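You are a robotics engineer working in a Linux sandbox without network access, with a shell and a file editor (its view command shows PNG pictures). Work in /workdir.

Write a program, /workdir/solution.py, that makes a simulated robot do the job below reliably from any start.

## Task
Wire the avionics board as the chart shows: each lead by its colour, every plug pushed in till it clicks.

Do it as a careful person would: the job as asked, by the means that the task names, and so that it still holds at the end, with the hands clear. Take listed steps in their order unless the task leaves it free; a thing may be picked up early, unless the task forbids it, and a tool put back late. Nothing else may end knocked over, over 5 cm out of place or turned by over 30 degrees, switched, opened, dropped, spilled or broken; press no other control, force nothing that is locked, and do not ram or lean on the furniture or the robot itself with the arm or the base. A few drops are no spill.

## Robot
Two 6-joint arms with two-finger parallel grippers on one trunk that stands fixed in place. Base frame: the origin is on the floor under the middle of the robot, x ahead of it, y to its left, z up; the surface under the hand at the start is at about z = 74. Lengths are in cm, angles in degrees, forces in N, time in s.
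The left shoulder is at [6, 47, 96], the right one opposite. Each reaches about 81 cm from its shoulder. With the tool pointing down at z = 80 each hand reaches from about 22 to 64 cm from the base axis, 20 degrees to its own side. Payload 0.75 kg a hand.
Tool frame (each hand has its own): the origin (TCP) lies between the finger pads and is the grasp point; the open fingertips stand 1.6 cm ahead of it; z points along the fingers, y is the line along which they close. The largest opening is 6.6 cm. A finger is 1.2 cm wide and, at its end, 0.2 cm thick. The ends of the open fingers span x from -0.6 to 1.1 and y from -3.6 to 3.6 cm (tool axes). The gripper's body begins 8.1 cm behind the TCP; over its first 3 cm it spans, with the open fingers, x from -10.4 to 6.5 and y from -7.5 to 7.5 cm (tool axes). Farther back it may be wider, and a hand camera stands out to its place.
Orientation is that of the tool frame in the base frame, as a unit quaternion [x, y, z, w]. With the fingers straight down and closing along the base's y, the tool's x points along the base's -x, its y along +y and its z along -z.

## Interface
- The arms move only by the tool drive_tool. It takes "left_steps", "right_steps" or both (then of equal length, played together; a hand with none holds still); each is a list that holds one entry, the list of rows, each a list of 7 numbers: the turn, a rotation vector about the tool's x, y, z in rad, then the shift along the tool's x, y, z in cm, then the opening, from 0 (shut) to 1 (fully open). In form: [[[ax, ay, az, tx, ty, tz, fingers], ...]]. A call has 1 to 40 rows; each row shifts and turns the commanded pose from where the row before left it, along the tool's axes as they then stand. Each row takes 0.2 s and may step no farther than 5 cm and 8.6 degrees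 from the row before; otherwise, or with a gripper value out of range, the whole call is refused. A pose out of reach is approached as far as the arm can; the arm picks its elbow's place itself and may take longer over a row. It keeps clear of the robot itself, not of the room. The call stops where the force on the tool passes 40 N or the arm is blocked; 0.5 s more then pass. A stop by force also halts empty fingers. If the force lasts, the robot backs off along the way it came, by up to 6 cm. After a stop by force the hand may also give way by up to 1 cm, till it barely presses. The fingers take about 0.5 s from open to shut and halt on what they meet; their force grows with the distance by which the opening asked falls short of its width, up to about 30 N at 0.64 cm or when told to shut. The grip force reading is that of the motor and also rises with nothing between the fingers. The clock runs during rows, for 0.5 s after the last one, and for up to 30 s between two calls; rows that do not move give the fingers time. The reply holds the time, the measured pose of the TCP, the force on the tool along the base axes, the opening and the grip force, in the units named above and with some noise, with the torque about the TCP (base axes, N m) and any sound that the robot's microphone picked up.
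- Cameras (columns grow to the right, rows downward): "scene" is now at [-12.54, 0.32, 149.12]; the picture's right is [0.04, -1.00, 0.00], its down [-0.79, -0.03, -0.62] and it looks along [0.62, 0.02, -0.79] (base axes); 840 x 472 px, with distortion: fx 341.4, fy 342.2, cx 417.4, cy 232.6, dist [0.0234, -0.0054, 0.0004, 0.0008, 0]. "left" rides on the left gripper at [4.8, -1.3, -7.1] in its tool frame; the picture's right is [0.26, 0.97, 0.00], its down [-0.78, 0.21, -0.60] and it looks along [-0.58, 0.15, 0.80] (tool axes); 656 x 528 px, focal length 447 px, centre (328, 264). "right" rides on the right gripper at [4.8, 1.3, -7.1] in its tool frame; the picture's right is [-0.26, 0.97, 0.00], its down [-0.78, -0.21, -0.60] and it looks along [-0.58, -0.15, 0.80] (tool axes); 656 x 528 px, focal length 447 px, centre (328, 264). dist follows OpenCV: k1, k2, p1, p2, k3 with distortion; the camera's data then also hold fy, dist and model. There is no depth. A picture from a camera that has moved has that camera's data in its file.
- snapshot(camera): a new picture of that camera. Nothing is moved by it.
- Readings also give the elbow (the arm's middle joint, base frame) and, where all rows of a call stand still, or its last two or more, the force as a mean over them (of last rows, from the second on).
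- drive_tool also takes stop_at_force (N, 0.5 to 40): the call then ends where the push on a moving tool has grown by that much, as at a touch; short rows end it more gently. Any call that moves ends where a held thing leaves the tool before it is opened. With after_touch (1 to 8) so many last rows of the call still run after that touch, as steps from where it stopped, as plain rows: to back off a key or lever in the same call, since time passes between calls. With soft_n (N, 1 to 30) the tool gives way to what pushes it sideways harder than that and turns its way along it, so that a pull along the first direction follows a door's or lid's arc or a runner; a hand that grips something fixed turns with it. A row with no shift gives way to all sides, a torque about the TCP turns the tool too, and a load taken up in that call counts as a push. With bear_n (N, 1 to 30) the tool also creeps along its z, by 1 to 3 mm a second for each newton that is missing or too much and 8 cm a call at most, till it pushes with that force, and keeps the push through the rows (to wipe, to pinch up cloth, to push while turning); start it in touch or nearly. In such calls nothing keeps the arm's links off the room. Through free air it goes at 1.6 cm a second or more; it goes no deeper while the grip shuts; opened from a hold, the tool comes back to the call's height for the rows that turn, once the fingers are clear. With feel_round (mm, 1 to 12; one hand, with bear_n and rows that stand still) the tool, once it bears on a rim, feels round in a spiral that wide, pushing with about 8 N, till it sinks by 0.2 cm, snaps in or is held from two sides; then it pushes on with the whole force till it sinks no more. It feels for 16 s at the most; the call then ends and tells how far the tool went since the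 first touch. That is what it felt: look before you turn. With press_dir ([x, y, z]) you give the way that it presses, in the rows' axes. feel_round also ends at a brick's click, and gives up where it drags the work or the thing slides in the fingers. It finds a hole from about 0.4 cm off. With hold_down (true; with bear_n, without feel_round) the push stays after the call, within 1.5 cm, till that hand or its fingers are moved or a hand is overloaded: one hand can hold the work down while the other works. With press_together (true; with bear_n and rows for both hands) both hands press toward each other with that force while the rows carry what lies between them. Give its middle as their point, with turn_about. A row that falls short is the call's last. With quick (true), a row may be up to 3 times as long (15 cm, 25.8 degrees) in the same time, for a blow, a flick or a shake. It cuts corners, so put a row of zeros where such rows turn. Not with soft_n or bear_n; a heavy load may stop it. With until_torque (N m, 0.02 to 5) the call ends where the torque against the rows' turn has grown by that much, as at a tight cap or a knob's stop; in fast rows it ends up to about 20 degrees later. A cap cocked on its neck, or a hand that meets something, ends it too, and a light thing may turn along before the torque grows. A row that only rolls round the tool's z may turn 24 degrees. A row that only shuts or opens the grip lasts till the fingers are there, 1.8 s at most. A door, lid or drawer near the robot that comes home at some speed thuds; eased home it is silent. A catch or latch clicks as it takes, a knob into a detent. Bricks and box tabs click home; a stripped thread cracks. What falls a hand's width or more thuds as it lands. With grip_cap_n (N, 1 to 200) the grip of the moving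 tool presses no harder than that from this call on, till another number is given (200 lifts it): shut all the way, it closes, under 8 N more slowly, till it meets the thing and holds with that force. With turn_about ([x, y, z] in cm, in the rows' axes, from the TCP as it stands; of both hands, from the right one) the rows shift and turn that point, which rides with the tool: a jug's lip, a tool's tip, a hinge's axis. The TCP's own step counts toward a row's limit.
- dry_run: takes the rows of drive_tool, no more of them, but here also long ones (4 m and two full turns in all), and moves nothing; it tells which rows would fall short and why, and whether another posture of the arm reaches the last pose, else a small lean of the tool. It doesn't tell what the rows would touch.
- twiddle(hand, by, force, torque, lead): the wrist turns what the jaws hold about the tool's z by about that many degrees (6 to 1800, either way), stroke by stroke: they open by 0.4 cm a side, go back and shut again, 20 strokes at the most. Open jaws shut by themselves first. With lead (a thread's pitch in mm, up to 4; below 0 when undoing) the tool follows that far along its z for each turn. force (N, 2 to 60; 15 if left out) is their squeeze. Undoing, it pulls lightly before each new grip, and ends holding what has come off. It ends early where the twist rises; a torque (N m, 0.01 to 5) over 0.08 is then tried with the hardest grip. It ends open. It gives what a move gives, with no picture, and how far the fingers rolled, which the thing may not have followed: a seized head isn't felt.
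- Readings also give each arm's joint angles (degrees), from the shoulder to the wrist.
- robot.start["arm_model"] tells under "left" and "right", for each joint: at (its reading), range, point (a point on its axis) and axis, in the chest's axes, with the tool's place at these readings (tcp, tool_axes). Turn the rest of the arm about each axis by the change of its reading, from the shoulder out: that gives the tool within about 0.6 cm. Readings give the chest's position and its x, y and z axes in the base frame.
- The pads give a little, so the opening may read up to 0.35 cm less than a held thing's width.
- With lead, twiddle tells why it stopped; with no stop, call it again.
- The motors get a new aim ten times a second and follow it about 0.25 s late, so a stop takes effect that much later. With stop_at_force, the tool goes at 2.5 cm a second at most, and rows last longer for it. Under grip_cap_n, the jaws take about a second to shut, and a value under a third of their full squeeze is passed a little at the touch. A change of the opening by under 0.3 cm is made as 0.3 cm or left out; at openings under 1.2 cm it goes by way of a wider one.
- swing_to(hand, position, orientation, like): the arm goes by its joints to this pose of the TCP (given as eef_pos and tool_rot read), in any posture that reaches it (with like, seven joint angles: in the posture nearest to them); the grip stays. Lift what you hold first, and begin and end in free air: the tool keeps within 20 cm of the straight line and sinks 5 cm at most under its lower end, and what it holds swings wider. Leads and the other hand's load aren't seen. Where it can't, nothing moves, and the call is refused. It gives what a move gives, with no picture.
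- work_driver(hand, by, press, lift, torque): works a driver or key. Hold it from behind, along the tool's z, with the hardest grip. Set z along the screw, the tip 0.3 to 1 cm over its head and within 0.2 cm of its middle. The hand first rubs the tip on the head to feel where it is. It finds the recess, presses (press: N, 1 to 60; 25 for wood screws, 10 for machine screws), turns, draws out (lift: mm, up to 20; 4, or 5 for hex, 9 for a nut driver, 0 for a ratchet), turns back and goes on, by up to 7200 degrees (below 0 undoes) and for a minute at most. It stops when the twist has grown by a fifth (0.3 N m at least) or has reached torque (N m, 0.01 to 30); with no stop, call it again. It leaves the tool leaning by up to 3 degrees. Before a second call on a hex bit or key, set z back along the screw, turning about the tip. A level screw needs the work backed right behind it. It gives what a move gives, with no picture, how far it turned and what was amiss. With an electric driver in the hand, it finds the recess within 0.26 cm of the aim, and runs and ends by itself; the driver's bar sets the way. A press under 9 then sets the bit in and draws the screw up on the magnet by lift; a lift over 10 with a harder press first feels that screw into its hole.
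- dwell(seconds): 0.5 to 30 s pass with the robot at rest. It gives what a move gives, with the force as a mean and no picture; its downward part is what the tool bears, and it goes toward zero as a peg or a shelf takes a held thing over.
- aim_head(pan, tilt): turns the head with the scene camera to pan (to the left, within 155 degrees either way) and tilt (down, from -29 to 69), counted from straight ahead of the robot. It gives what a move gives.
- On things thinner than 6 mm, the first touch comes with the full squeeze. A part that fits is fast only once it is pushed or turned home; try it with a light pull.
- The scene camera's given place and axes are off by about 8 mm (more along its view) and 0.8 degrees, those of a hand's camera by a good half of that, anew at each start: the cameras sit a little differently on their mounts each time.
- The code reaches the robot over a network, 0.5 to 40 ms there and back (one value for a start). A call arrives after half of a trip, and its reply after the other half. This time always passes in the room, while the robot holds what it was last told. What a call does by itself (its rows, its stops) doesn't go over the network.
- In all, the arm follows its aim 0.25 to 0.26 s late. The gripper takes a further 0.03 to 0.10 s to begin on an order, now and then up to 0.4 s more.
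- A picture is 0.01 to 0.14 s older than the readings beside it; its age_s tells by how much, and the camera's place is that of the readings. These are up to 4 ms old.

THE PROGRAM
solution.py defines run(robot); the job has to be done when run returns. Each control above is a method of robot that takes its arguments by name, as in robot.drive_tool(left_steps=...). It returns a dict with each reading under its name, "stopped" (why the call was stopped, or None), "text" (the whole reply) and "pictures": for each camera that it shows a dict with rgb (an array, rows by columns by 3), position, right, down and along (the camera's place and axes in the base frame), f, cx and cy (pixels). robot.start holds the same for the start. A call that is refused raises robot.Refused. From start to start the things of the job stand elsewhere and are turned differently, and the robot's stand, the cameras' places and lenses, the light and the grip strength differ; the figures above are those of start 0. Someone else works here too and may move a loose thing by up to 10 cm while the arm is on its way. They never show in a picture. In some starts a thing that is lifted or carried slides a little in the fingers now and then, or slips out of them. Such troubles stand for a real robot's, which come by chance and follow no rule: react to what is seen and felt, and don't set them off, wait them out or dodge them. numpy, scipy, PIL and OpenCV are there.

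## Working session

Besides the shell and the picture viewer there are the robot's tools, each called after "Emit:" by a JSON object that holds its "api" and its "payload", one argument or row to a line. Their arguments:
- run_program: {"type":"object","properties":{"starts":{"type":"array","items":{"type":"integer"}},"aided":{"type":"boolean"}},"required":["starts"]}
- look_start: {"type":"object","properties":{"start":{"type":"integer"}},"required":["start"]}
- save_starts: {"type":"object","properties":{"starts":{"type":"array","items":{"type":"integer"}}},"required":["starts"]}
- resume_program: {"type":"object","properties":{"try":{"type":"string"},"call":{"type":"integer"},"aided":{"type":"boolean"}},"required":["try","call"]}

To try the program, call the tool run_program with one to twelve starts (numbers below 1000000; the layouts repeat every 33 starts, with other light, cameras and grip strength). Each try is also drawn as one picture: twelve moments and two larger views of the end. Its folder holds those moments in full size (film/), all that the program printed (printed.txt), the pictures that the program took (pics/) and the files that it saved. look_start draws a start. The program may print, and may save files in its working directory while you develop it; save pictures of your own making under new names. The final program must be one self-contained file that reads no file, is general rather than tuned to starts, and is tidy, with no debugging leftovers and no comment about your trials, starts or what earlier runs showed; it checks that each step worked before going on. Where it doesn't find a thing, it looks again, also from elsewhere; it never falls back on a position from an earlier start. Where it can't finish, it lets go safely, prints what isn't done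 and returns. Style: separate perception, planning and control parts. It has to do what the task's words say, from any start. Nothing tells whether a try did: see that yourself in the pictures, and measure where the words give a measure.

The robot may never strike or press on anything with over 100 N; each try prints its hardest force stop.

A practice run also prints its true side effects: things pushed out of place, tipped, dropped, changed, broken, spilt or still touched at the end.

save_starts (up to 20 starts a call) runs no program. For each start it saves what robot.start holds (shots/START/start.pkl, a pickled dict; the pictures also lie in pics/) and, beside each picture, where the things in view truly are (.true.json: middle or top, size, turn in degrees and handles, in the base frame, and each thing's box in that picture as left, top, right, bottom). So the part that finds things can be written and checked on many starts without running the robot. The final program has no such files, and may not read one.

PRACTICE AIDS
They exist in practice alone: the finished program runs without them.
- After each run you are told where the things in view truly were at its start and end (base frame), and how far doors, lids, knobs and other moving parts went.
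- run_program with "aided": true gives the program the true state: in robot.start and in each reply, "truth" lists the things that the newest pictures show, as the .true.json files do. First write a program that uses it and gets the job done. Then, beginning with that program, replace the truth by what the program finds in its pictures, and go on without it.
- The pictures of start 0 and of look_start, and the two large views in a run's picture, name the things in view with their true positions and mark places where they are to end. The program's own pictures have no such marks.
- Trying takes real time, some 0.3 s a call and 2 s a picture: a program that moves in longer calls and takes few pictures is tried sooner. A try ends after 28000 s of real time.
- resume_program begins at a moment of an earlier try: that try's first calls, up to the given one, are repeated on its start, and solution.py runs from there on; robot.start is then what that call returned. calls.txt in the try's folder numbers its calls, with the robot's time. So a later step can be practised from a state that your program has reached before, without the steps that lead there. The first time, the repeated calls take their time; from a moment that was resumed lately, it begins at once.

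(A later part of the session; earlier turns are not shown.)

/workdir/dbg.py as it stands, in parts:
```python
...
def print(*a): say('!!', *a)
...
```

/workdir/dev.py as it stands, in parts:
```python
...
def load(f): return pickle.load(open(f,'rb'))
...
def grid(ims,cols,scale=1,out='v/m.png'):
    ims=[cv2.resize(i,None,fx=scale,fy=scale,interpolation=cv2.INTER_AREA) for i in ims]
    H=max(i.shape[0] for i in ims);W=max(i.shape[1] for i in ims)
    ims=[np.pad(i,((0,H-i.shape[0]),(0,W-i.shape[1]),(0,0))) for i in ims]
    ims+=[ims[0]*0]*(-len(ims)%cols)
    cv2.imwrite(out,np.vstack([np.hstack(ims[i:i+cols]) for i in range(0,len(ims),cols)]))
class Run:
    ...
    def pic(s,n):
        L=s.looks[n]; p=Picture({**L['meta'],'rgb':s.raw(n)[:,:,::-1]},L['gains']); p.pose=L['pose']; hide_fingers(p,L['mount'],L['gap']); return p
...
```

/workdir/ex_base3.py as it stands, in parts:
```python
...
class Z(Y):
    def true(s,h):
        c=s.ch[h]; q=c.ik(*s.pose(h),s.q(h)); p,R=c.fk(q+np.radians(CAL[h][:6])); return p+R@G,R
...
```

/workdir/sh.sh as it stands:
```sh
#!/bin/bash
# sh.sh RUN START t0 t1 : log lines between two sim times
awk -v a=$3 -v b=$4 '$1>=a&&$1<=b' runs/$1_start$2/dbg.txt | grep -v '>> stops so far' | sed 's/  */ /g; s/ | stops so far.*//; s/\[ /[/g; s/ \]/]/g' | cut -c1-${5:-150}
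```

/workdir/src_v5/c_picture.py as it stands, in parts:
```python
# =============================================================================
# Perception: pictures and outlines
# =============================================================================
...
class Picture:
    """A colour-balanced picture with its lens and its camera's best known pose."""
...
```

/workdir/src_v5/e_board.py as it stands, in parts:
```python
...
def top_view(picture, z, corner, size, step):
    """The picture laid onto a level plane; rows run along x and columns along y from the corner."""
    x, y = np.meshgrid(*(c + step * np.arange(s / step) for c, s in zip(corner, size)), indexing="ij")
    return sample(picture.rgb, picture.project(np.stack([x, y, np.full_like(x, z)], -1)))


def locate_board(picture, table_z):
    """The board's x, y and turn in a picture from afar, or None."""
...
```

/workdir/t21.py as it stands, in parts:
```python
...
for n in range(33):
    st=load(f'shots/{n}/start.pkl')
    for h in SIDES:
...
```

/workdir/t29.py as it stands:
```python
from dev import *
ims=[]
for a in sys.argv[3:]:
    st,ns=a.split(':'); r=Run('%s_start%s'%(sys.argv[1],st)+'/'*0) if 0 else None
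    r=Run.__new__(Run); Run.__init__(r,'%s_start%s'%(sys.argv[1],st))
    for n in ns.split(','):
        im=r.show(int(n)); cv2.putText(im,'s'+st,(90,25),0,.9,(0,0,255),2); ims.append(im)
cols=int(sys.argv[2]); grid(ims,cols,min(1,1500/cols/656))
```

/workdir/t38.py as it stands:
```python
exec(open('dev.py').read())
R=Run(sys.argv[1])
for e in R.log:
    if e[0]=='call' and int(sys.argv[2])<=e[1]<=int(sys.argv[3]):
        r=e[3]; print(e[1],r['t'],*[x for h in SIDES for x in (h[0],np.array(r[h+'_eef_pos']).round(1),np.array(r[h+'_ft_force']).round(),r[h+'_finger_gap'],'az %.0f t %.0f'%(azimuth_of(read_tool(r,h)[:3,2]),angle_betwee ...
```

View /workdir/v/m.png

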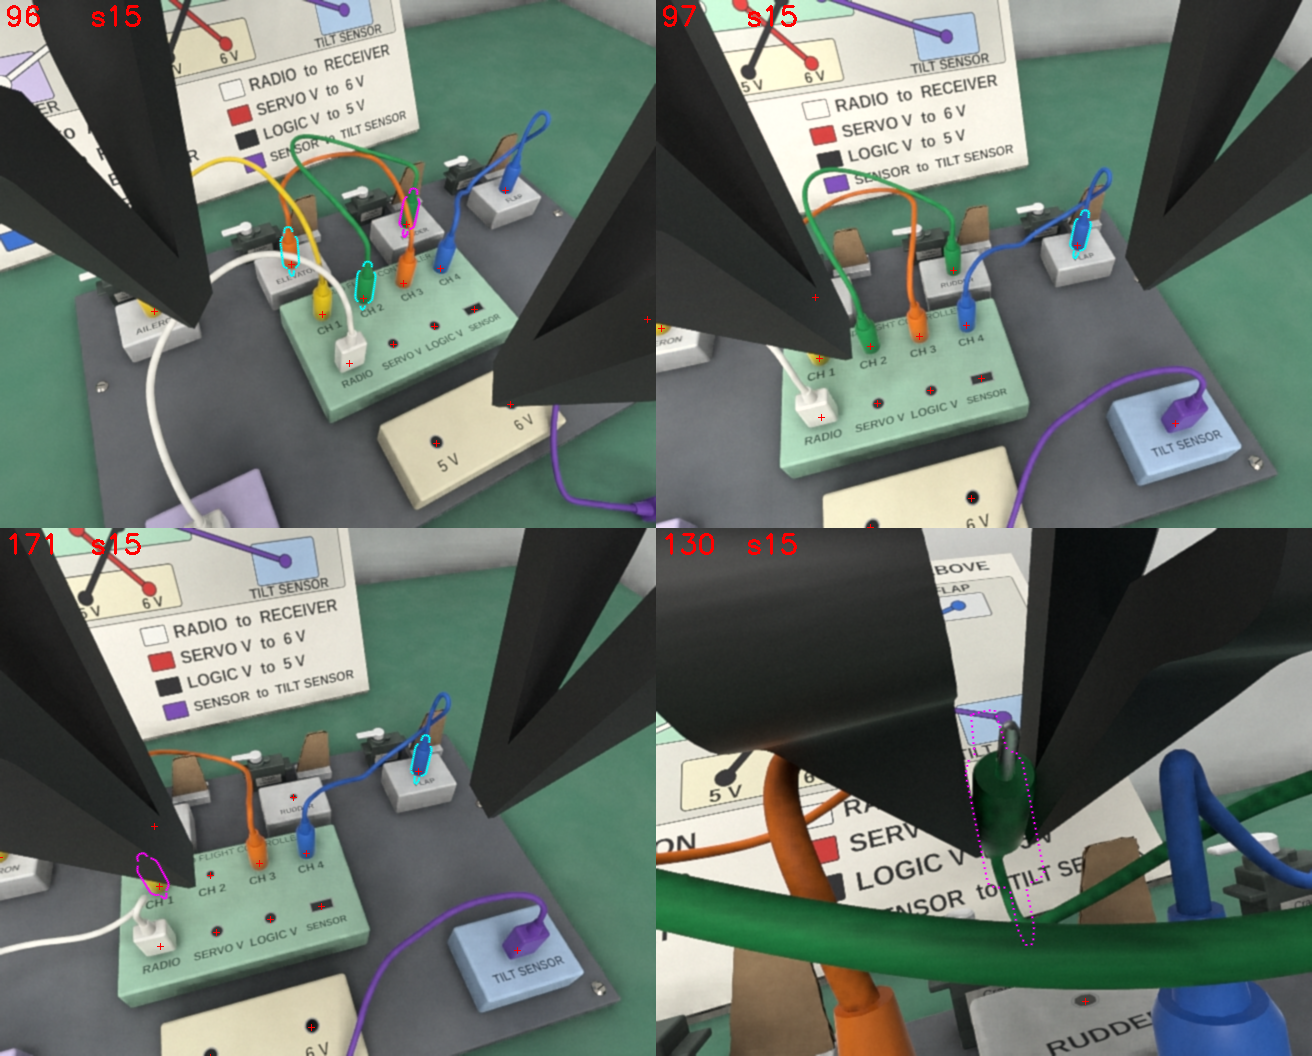

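```bash
cd /workdir && ./sh.sh 017 0 300 1400 150 | grep -E '!!|>>|^ ?[0-9]+ c[0-9]+ [A-Z]|closed|scene' | cut -c1-130 | head -130
```

```text
 302 c212 LAY_DOWN yellow
 302 c212 RESULT yellow True
 302 c213 pic 50 scene
 302 c213 TAKE_FROM_TABLE blue right
 316 c220 closed right 1.04 grip [-0.08 -0.02 1.24] slant 50 az -175 
 318 c222 PLAN blue
 318 c222 PASS_LOOSE_PLUG blue right
 335 c228 TAKE_HANGING blue left cord
 342 c235 closed left 0.07 grip [0.07 0.02 0.95] slant 75 az -81 
 342 c235 PLAN blue
 342 c235 PLUG_IN blue right CH4
 358 c243 >> heard: snap
 370 c251 PASS_LOOSE_PLUG blue left
 384 c256 TAKE_HANGING blue right plug
 392 c265 closed right 1.04 grip [0.39 0. 0.82] slant 50 az 94 
 398 c269 PLUG_IN blue right FLAP
 430 c298 !! blue lead: the plug doesn't go into FLAP
 436 c305 !! blue lead: the plug has shifted in the fingers
 436 c305 RECOVER blue
 439 c306 UNPLUG blue CH4 plug
 452 c314 closed left 1.04 grip [-0.06 0.01 0.88] slant 50 az -30 
 459 c320 >> heard: pop
 464 c325 PLAN blue
 464 c325 RELEASE_END blue right
 474 c329 PLAN blue
 474 c329 PASS_LOOSE_PLUG blue left
 486 c336 TAKE_HANGING blue right plug
 492 c342 closed right 1.04 grip [0.17 -0. 0.74] slant 50 az 102 
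 492 c343 PLAN blue
 492 c343 PLUG_IN blue left CH4
 507 c354 >> heard: snap
 515 c359 PLUG_IN blue right FLAP
 530 c371 >> heard: snap
 537 c376 LAY_DOWN blue
 537 c376 RESULT blue True
 537 c377 pic 75 scene
 537 c377 LOOK_OVER blue
 537 c377 RECOVER blue
 566 c393 TAKE_FROM_TABLE white left
 577 c402 closed left 1.6 grip [-0.18 0. 1.42] slant 50 az 175 
 578 c404 PLAN white
 578 c404 PASS_LOOSE_PLUG white left
 606 c416 TAKE_HANGING white right plug
 614 c423 closed right 1.6 grip [0.24 -0. 0.77] slant 50 az 97 
 614 c424 PLAN white
 614 c424 PLUG_IN white right RADIO
 627 c433 >> heard: snap
 635 c438 PLUG_IN white left RECEIVER
 656 c455 >> heard: snap
 663 c460 LAY_DOWN white
 663 c460 RESULT white True
 663 c461 pic 94 scene
 663 c461 TAKE_FROM_TABLE purple right
 678 c469 closed right 1.6 grip [-0.13 0. 1.34] slant 50 az -161 
 680 c471 PLAN purple
 680 c471 PASS_LOOSE_PLUG purple right
 696 c477 TAKE_HANGING purple left cord
 702 c482 closed left 0.06 grip [0.17 -0.02 0.83] slant 75 az -81 
 702 c482 PLAN purple
 702 c482 PLUG_IN purple right TILT SENSOR
 710 c487 !! purple lead: the lead has slipped from the right hand
 710 c487 RECOVER purple
 716 c491 PLAN purple
 716 c491 PASS_LOOSE_PLUG purple left
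 745 c500 !! purple lead: the hanging plug is not to be seen
 745 c500 RECOVER purple
 755 c503 PLAN purple
 755 c503 PASS_LOOSE_PLUG purple left
 774 c510 TAKE_HANGING purple right plug
 790 c518 closed right 1.6 grip [0.15 0. 0.82] slant 50 az 48 
 790 c519 PLAN purple
 790 c519 PLUG_IN purple right SENSOR
 806 c531 >> heard: snap
 807 c532 >> heard: thud, thud
 813 c536 PASS_LOOSE_PLUG purple left
 813 c536 !! purple lead: no place to pass the lead
 813 c536 RECOVER purple
 814 c537 PASS_LOOSE_PLUG purple left
 814 c537 !! purple lead: no place to pass the lead
 814 c537 RECOVER purple
 816 c538 PASS_LOOSE_PLUG purple left
 816 c538 !! purple lead: no place to pass the lead
 816 c538 RECOVER purple
 817 c539 UNPLUG purple SENSOR plug
 826 c547 closed right 1.6 grip [0.32 0.01 0.82] slant 50 az 0 
 832 c552 >> heard: pop
 835 c556 PLAN purple
 835 c556 PLUG_IN purple right SENSOR
 848 c568 >> heard: snap
 856 c573 PASS_LOOSE_PLUG purple left
 856 c573 !! purple lead: no place to pass the lead
 856 c573 RECOVER purple
 857 c574 PASS_LOOSE_PLUG purple left
 857 c574 !! purple lead: no place to pass the lead
 857 c574 RECOVER purple
 858 c575 PASS_LOOSE_PLUG purple left
 858 c575 !! purple lead: no place to pass the lead
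 858 c575 RECOVER purple
 860 c576 UNPLUG purple SENSOR plug
 869 c584 closed right 1.6 grip [-0.04 -0. 0.85] slant 50 az -0 
 874 c589 >> heard: pop
 878 c593 PLAN purple
 878 c593 PLUG_IN purple right SENSOR
 886 c600 >> heard: snap
 893 c605 PASS_LOOSE_PLUG purple left
 893 c605 !! purple lead: no place to pass the lead
 893 c605 RECOVER purple
 895 c606 PASS_LOOSE_PLUG purple left
 895 c606 !! purple lead: no place to pass the lead
 895 c606 RECOVER purple
 896 c607 PASS_LOOSE_PLUG purple left
 896 c607 !! purple lead: no place to pass the lead
 896 c607 RECOVER purple
 898 c608 LAY_DOWN purple
 916 c614 RESULT purple False
 916 c615 pic 121 scene
 916 c615 LOOK_OVER purple
 916 c615 RECOVER purple
 946 c633 TAKE_FROM_TABLE red right
 956 c643 closed right 1.05 grip [0.24 -0. 1.45] slant 51 az -161 
 958 c645 PLAN red
 958 c645 PASS_LOOSE_PLUG red right
 973 c651 TAKE_HANGING red left plug
 978 c657 closed left 1.04 grip [0.16 0.05 0.71] slant 51 az -73 
 978 c658 PLAN red
 978 c658 PLUG_IN red left 6 V
 994 c670 >> heard: snap
 1003 c675 PLUG_IN red right SERVO V
 1016 c685 >> heard: snap
 1023 c690 LAY_DOWN red
```

```bash
cd /workdir && ./sh.sh 017 0 398 437 150;  ./sh.sh 017 0 632 716 150; python t38.py 017_start0 482 487; python t29.py 017 3 0:94,99,100,101,102,103,104,110,121
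```

```text
 398 c269 PLUG_IN blue right FLAP
 404 c272 pic 63 mark 0.94 at [55.58 -19.43 81.04] moved [-0.06 0.01 -0.01] tilt 2 err [0.17 -0.03 -0.01] 4
 404 c272 hold right True [0.52 -0.01 0.71] slant 56 gap 1.05
 404 c272 pic 63 right sockets 1 shift [-0.08 -0.06 -0.06]
 408 c276 settled 4 [0.06 0.12 0.] az -19 q [46. 46. 87. -80. 51. 123.]
 409 c277 press [-0. -0. -6.] tip [0.07 0.19 0.02] F [-4. -3. 12.] gap 1.05
 410 c278 press [-0. -0. -11.] tip [0.08 0.18 0.02] F [-5. -3. 14.] gap 1.05
 413 c282 settled 2 [-0.01 -0.02 0.1] az -19 q [46. 46. 87. -80. 51. 123.]
 415 c283 press [-0. -0. -6.] tip [0.05 0.08 0.04] F [-2. -1. 10.] gap 1.05
 416 c284 press [-0. -0. -11.] tip [0.09 0.09 0.02] F [-3. -2. 15.] gap 1.05
 418 c287 settled 1 [0.04 0.02 0.05] az -19 q [46. 46. 87. -80. 51. 123.]
 420 c288 press [-0. -0. -6.] tip [-0.05 -0.21 -0.04] F [-5. -5. 10.] gap 1.05
 421 c289 press [-0. -0. -11.] tip [0.19 -0.33 -0.11] F [-1. -1. 13.] gap 1.04
 422 c290 press [0. 0. 5.] tip [0.22 -0.34 0.13] F [0. 1. -0.] gap 1.04
 426 c294 settled 2 [-0.06 0.01 0.05] az -19 q [46. 46. 87. -80. 51. 122.]
 427 c295 press [-0. -0. -6.] tip [-0.09 -0.09 -0.13] F [-5. -4. 8.] gap 1.04
 428 c296 press [-0. -0. -11.] tip [0.09 -0.17 -0.24] F [-2. -3. 12.] gap 1.04
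 429 c297 press [0. 0. -12.] tip [0.24 -0.26 -0.37] F [0. -2. 13.] gap 1.05
 430 c298 press [0. 0. -15.] tip [0.48 -0.39 -0.57] F [2. -1. 14.] gap 1.05
 430 c298 !! blue lead: the plug doesn't go into FLAP
 433 c300 press [0. 0. 5.] tip [0.61 -0.37 -0.1] F [2. 2. 0.] gap 1.05
 434 c301 press [0. 0. 10.] tip [0.87 -0.21 0.98] F [1. 2. 0.] gap 1.05
 436 c305 pic 64 mark 0.89 at [55.47 -18.98 81.4] moved [0.04 -0.04 0.24] tilt 29 err [0.26 -0.03 -0.02] 31
 436 c305 hold right True [0.26 -0.02 0.72] slant 86 gap 1.05
 436 c305 pic 64 right sockets 1 shift [-0.02 -0.02 0.03]
 436 c305 !! blue lead: the plug has shifted in the fingers
 436 c305 RECOVER blue
 635 c438 PLUG_IN white left RECEIVER
 641 c441 pic 93 mark 0.77 at [40.38 11.05 80.16] moved [-0.09 -0.01 -0.05] tilt 1 roll -0 err [-0.02 0.05 -0.04] 2
 641 c441 hold left True [-0.08 -0.01 1.23] slant 52 gap 1.58
 641 c441 pic 93 left sockets 1 shift [-0.02 0.06 -0.02]
 644 c444 settled 3 [0.03 -0.02 0.07] az -0 q [64. 36. 107. -85. 45. 129.]
 646 c445 press [-0. -0. -6.] tip [-0.13 -0.22 0.04] F [-4. 5. 12.] gap 1.58
 647 c446 press [-0. -0. -11.] tip [-0.12 -0.23 0.02] F [-5. 8. 19.] gap 1.58
 651 c451 settled 3 [-0.01 0.05 0.02] az -0 q [64. 36. 108. -85. 45. 128.]
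 652 c452 press [-0. -0. -6.] tip [0.05 0.2 0.03] F [-6. 5. 14.] gap 1.6
 653 c453 press [-0. -0. -11.] tip [0.09 0.03 -0.19] F [1. -2. 8.] gap 1.6
 655 c454 press [0. 0. -12.] tip [0.1 0.03 -0.39] F [0. 2. 12.] gap 1.6
 656 c455 >> heard: snap
 656 c455 press [0. 0. -15.] tip [0.06 0.05 -0.85] F [3. -3. 12.] gap 1.6
 663 c460 LAY_DOWN white
 663 c460 RESULT white True
 663 c461 pic 94 scene
 663 c461 pic 80 lying ([42.6, -35.6], -160, np.float64(0.99), 0.0)
 663 c461 pic 81 lying ([42.5, -35.9], -160, np.float64(0.97), 0.1) ([69.1, -27.8], 10, np.float64(0.78), 0.0)
 663 c461 TAKE_FROM_TABLE purple right
 673 c463 pic 95 mark 0.97 at [42.78 -35.69 74.37] moved [0.15 -0.1 -0.06] tilt 88 roll -1
 675 c465 pic 96 mark 0.97 at [42.71 -35.7 74.39] moved [-0.07 -0.01 0.02] tilt 88 roll 1
 678 c469 closed right 1.6 grip [-0.13 0. 1.34] slant 50 az -161 
 680 c471 pic 97 mark 1.00 at [42.83 -35.65 80.31] moved [-0. -0.02 0.06] tilt 90 roll 0
 680 c471 hold right True [-0.09 -0.02 1.3] slant 50 gap 1.6
 680 c471 PLAN purple
 680 c471 plan 15.9 right SENSOR {'right': 'plug', 'left': 'cord'}
 680 c471 PASS_LOOSE_PLUG purple right
 694 c475 pic 98 mark 0.96 at [44.67 -9.74 92.1] moved [0.84 -1.02 0.08] tilt 2 roll 19
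 696 c477 pic 99 mark 0.96 at [44.48 -9.59 91.96] moved [0.65 -0.86 -0.06] tilt 2 roll 18
 696 c477 TAKE_HANGING purple left cord
 700 c480 pic 100 mark 0.99 at [44.65 -9.4 92.26] moved [0.17 0.19 0.31] tilt 3 roll -1
 702 c482 closed left 0.06 grip [0.17 -0.02 0.83] slant 75 az -81 
 702 c482 PLAN purple
 702 c482 plan 14.3 right TILT SENSOR {'right': 'plug', 'left': 'cord'}
 702 c482 PLUG_IN purple right TILT SENSOR
 708 c485 pic 101 NO purple expected [41.01 -19.04 80.25]
 708 c485 hold right False [-0.09 -0.02 1.3] slant 50 gap 1.67
 708 c485 pic 101 right sockets 1 shift [-0.03 -0.01 -0.05]
 710 c487 !! purple lead: the lead has slipped from the right hand
 710 c487 RECOVER purple
 716 c491 PLAN purple
 716 c491 plan 12.8 right TILT SENSOR {'right': 'across', 'left': 'cord'}
 716 c491 PASS_LOOSE_PLUG purple left
482 702.4 l [44.  -9.  97.2] [-4.  4.  1.] 0.06 az -82 t 77 r [ 39.2  -8.7 113.5] [-1. -3. -2.] 1.6 az -4 t 32
483 706.9 l [ 44.4 -10.9  91.8] [-3.  5.  1.] 0.06 az -81 t 75 r [ 40.2 -18.1  87. ] [0. 1. 2.] 1.6 az 1 t 52
484 708.1 l [ 44.4 -10.9  91.8] [-3.  4.  1.] 0.06 az -81 t 75 r [ 40.1 -18.2  81.6] [ 2. -0.  2.] 1.67 az 1 t 52
486 710.1 l [ 44.4 -11.   91.8] [-3.  3.  1.] 0.06 az -81 t 75 r [ 39.8 -17.2  82.4] [-0. -0. -3.] 0.5 az 1 t 52
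```

View /workdir/v/m.png

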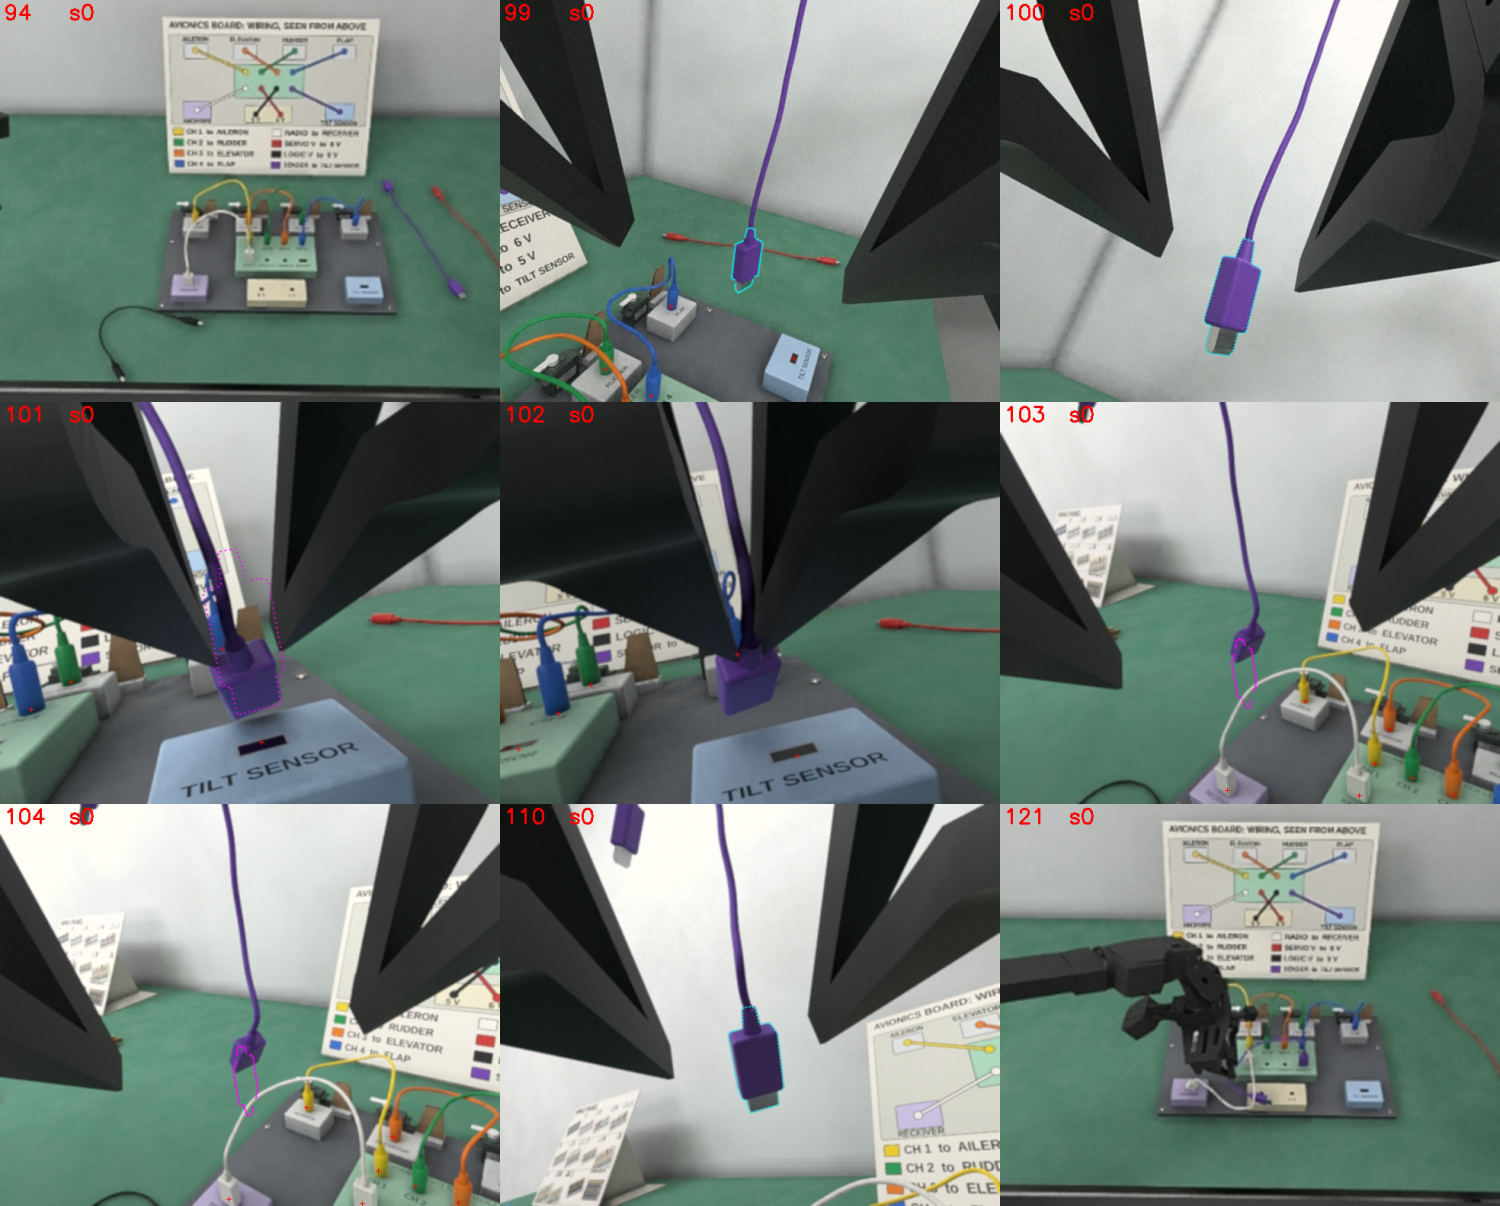

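```bash
cd /workdir && ./sh.sh 017 0 0 600 150 | grep -E 'scene|lying|TAKE_FROM'; python t29.py 017 3 0:1,27,38,50,75,78,79,82,94
```

```text
 37 c27 pic 13 lying ([41.8, 35.8], 173, 0.96, 0.3)
 40 c29 pic 14 lying ([41.8, 36.2], 173, 1.0, 0.4)
 48 c33 TAKE_FROM_TABLE orange left
 127 c92 pic 27 scene
 127 c92 pic 15 lying ([33.4, -26.6], 169, 0.99, 0.0) ([60.1, -34.0], -23, 0.92, 0.0)
 127 c92 pic 16 lying ([59.7, -34.1], -21, 0.88, 0.1)
 127 c92 TAKE_FROM_TABLE green right
 208 c146 pic 38 scene
 208 c146 pic 13 lying ([30.0, 16.8], -161, 0.99, 0.0) ([55.8, 26.0], 18, 0.96, 1.0)
 208 c146 pic 14 lying ([55.8, 26.5], 17, 0.99, 1.0) ([30.0, 17.2], -161, 0.98, 0.0)
 208 c146 TAKE_FROM_TABLE yellow left
 302 c213 pic 50 scene
 302 c213 pic 15 lying ([29.8, -39.0], -175, 1.0, 0.0) ([57.0, -36.9], 4, 0.96, 0.0)
 302 c213 pic 16 lying ([29.8, -39.2], -176, 0.98, 0.0) ([56.9, -37.1], 4, 0.97, 0.0)
 302 c213 TAKE_FROM_TABLE blue right
 537 c377 pic 75 scene
 552 c387 pic 78 lying ([40.7, 23.9], 175, np.float64(0.97), 0.6)
 556 c389 pic 79 lying ([40.6, 24.5], -5, np.float64(0.75), 0.0)
 566 c393 TAKE_FROM_TABLE white left
```

View /workdir/v/m.png

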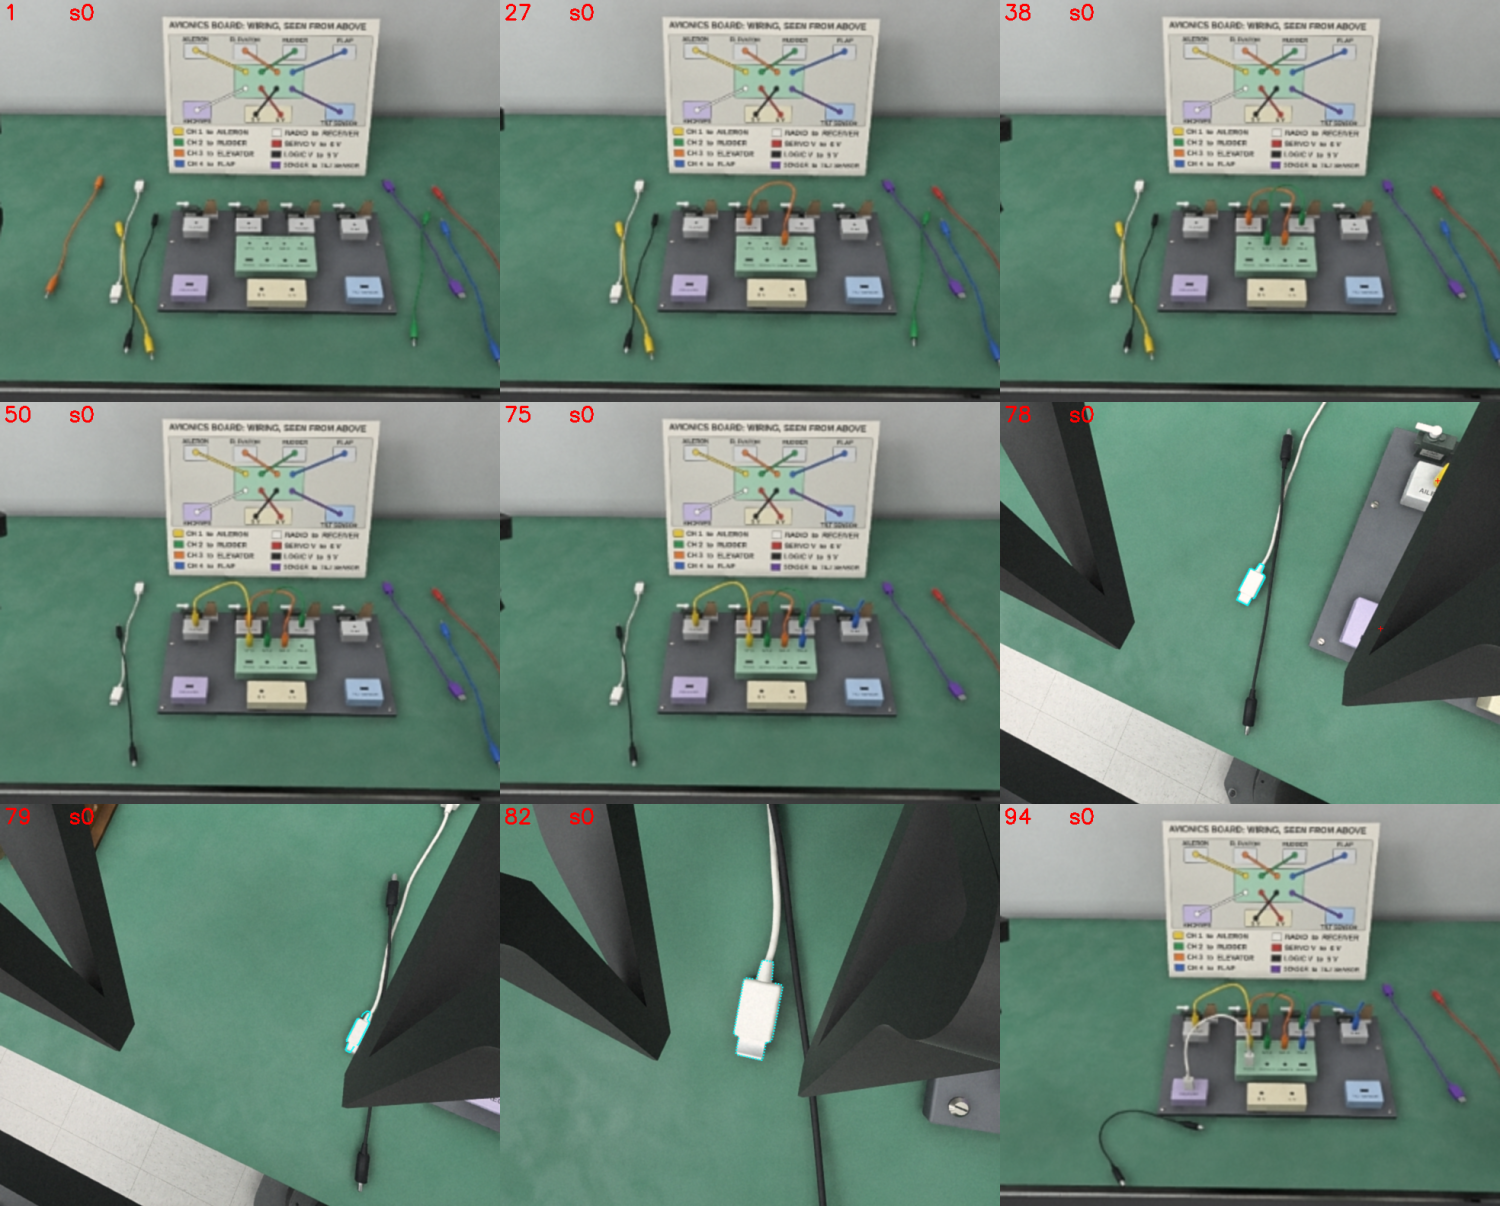

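```bash
cd /workdir && cat > t43.py <<'E'
from dev import *
ims=[]
for n in range(33):
    s=load(f'shots/{n}/start.pkl'); p=Picture(s['pictures']['scene'])
    b=locate_board(p,74)
    v=top_view(p,74.3,(18,b[1]-58),(56,116),0.2)[::-1,::-1,::-1].clip(0,255).astype('u1').copy()
    v=np.hstack([v[:,30:200],v[:,380:550]])
    cv2.putText(v,str(n),(3,18),0,.7,(0,0,255),2); ims.append(v)
grid(ims[:18],6,.8,'v/m.png'); grid(ims[18:],5,.9,'v/m2.png')
E
python t43.py; python - <<'E'
import json,glob
for f in sorted(glob.glob('/workdir/shots/0/pics/*.true.json')): print(f,[ (t['name']) for t in (lambda j:j if isinstance(j,list) else j.get('things',j))(json.load(open(f)))])
E
```

```text
/workdir/shots/0/pics/000_left.true.json ['yellow lead', 'yellow plug', 'yellow plug', 'green lead', 'green plug', 'green plug', 'orange lead', 'orange plug', 'orange plug', 'blue lead', 'blue plug', 'blue plug', 'white lead', 'white plug', 'white plug', 'red lead']
/workdir/shots/0/pics/000_right.true.json ['yellow lead', 'yellow plug', 'yellow plug', 'green lead', 'green plug', 'green plug', 'orange lead', 'orange plug', 'orange plug', 'blue lead', 'blue plug', 'blue plug', 'white lead', 'white plug', 'white plug', 'red lead']
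/workdir/shots/0/pics/000_scene.true.json ['yellow lead', 'yellow plug', 'yellow plug', 'green lead', 'green plug', 'green plug', 'orange lead', 'orange plug', 'orange plug', 'blue lead', 'blue plug', 'blue plug', 'white lead', 'white plug', 'white plug', 'red lead']
```

View /workdir/v/m.png

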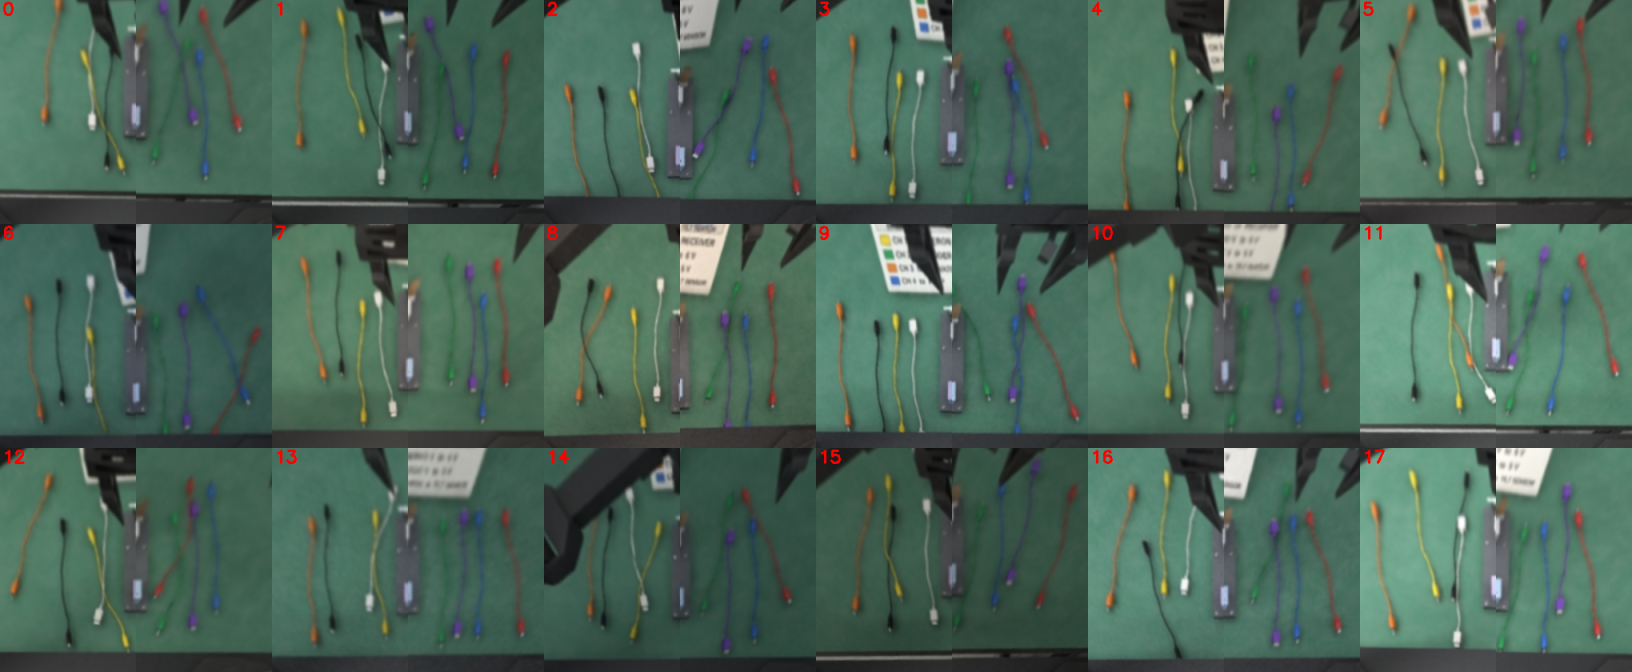

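```bash
cd /workdir && cat > t44.py <<'E'
from dev import *
ims=[]
for a in sys.argv[2:]:
    st,n=a.split(':'); r=Run('%s_start%s'%(sys.argv[1],st)); p=r.pic(int(n)); b=r.looks[int(n)]['board'][1,3]
    y0=b+20 if r.looks[int(n)]['side']=='left' else b-44
    v=top_view(p,74.3,(22,y0),(48,24),0.065)[::-1,::-1,::-1].clip(0,255).astype('u1').copy()
    v=(255*(v/255.)**.75).astype('u1'); cv2.putText(v,a,(3,18),0,.7,(0,0,255),2); ims.append(v)
grid(ims,5,.9)
E
python t44.py 017 0:13 1:13 4:13 11:13 14:13 15:13 0:15 8:15 9:15 6:16
```

```text
(no output)
```

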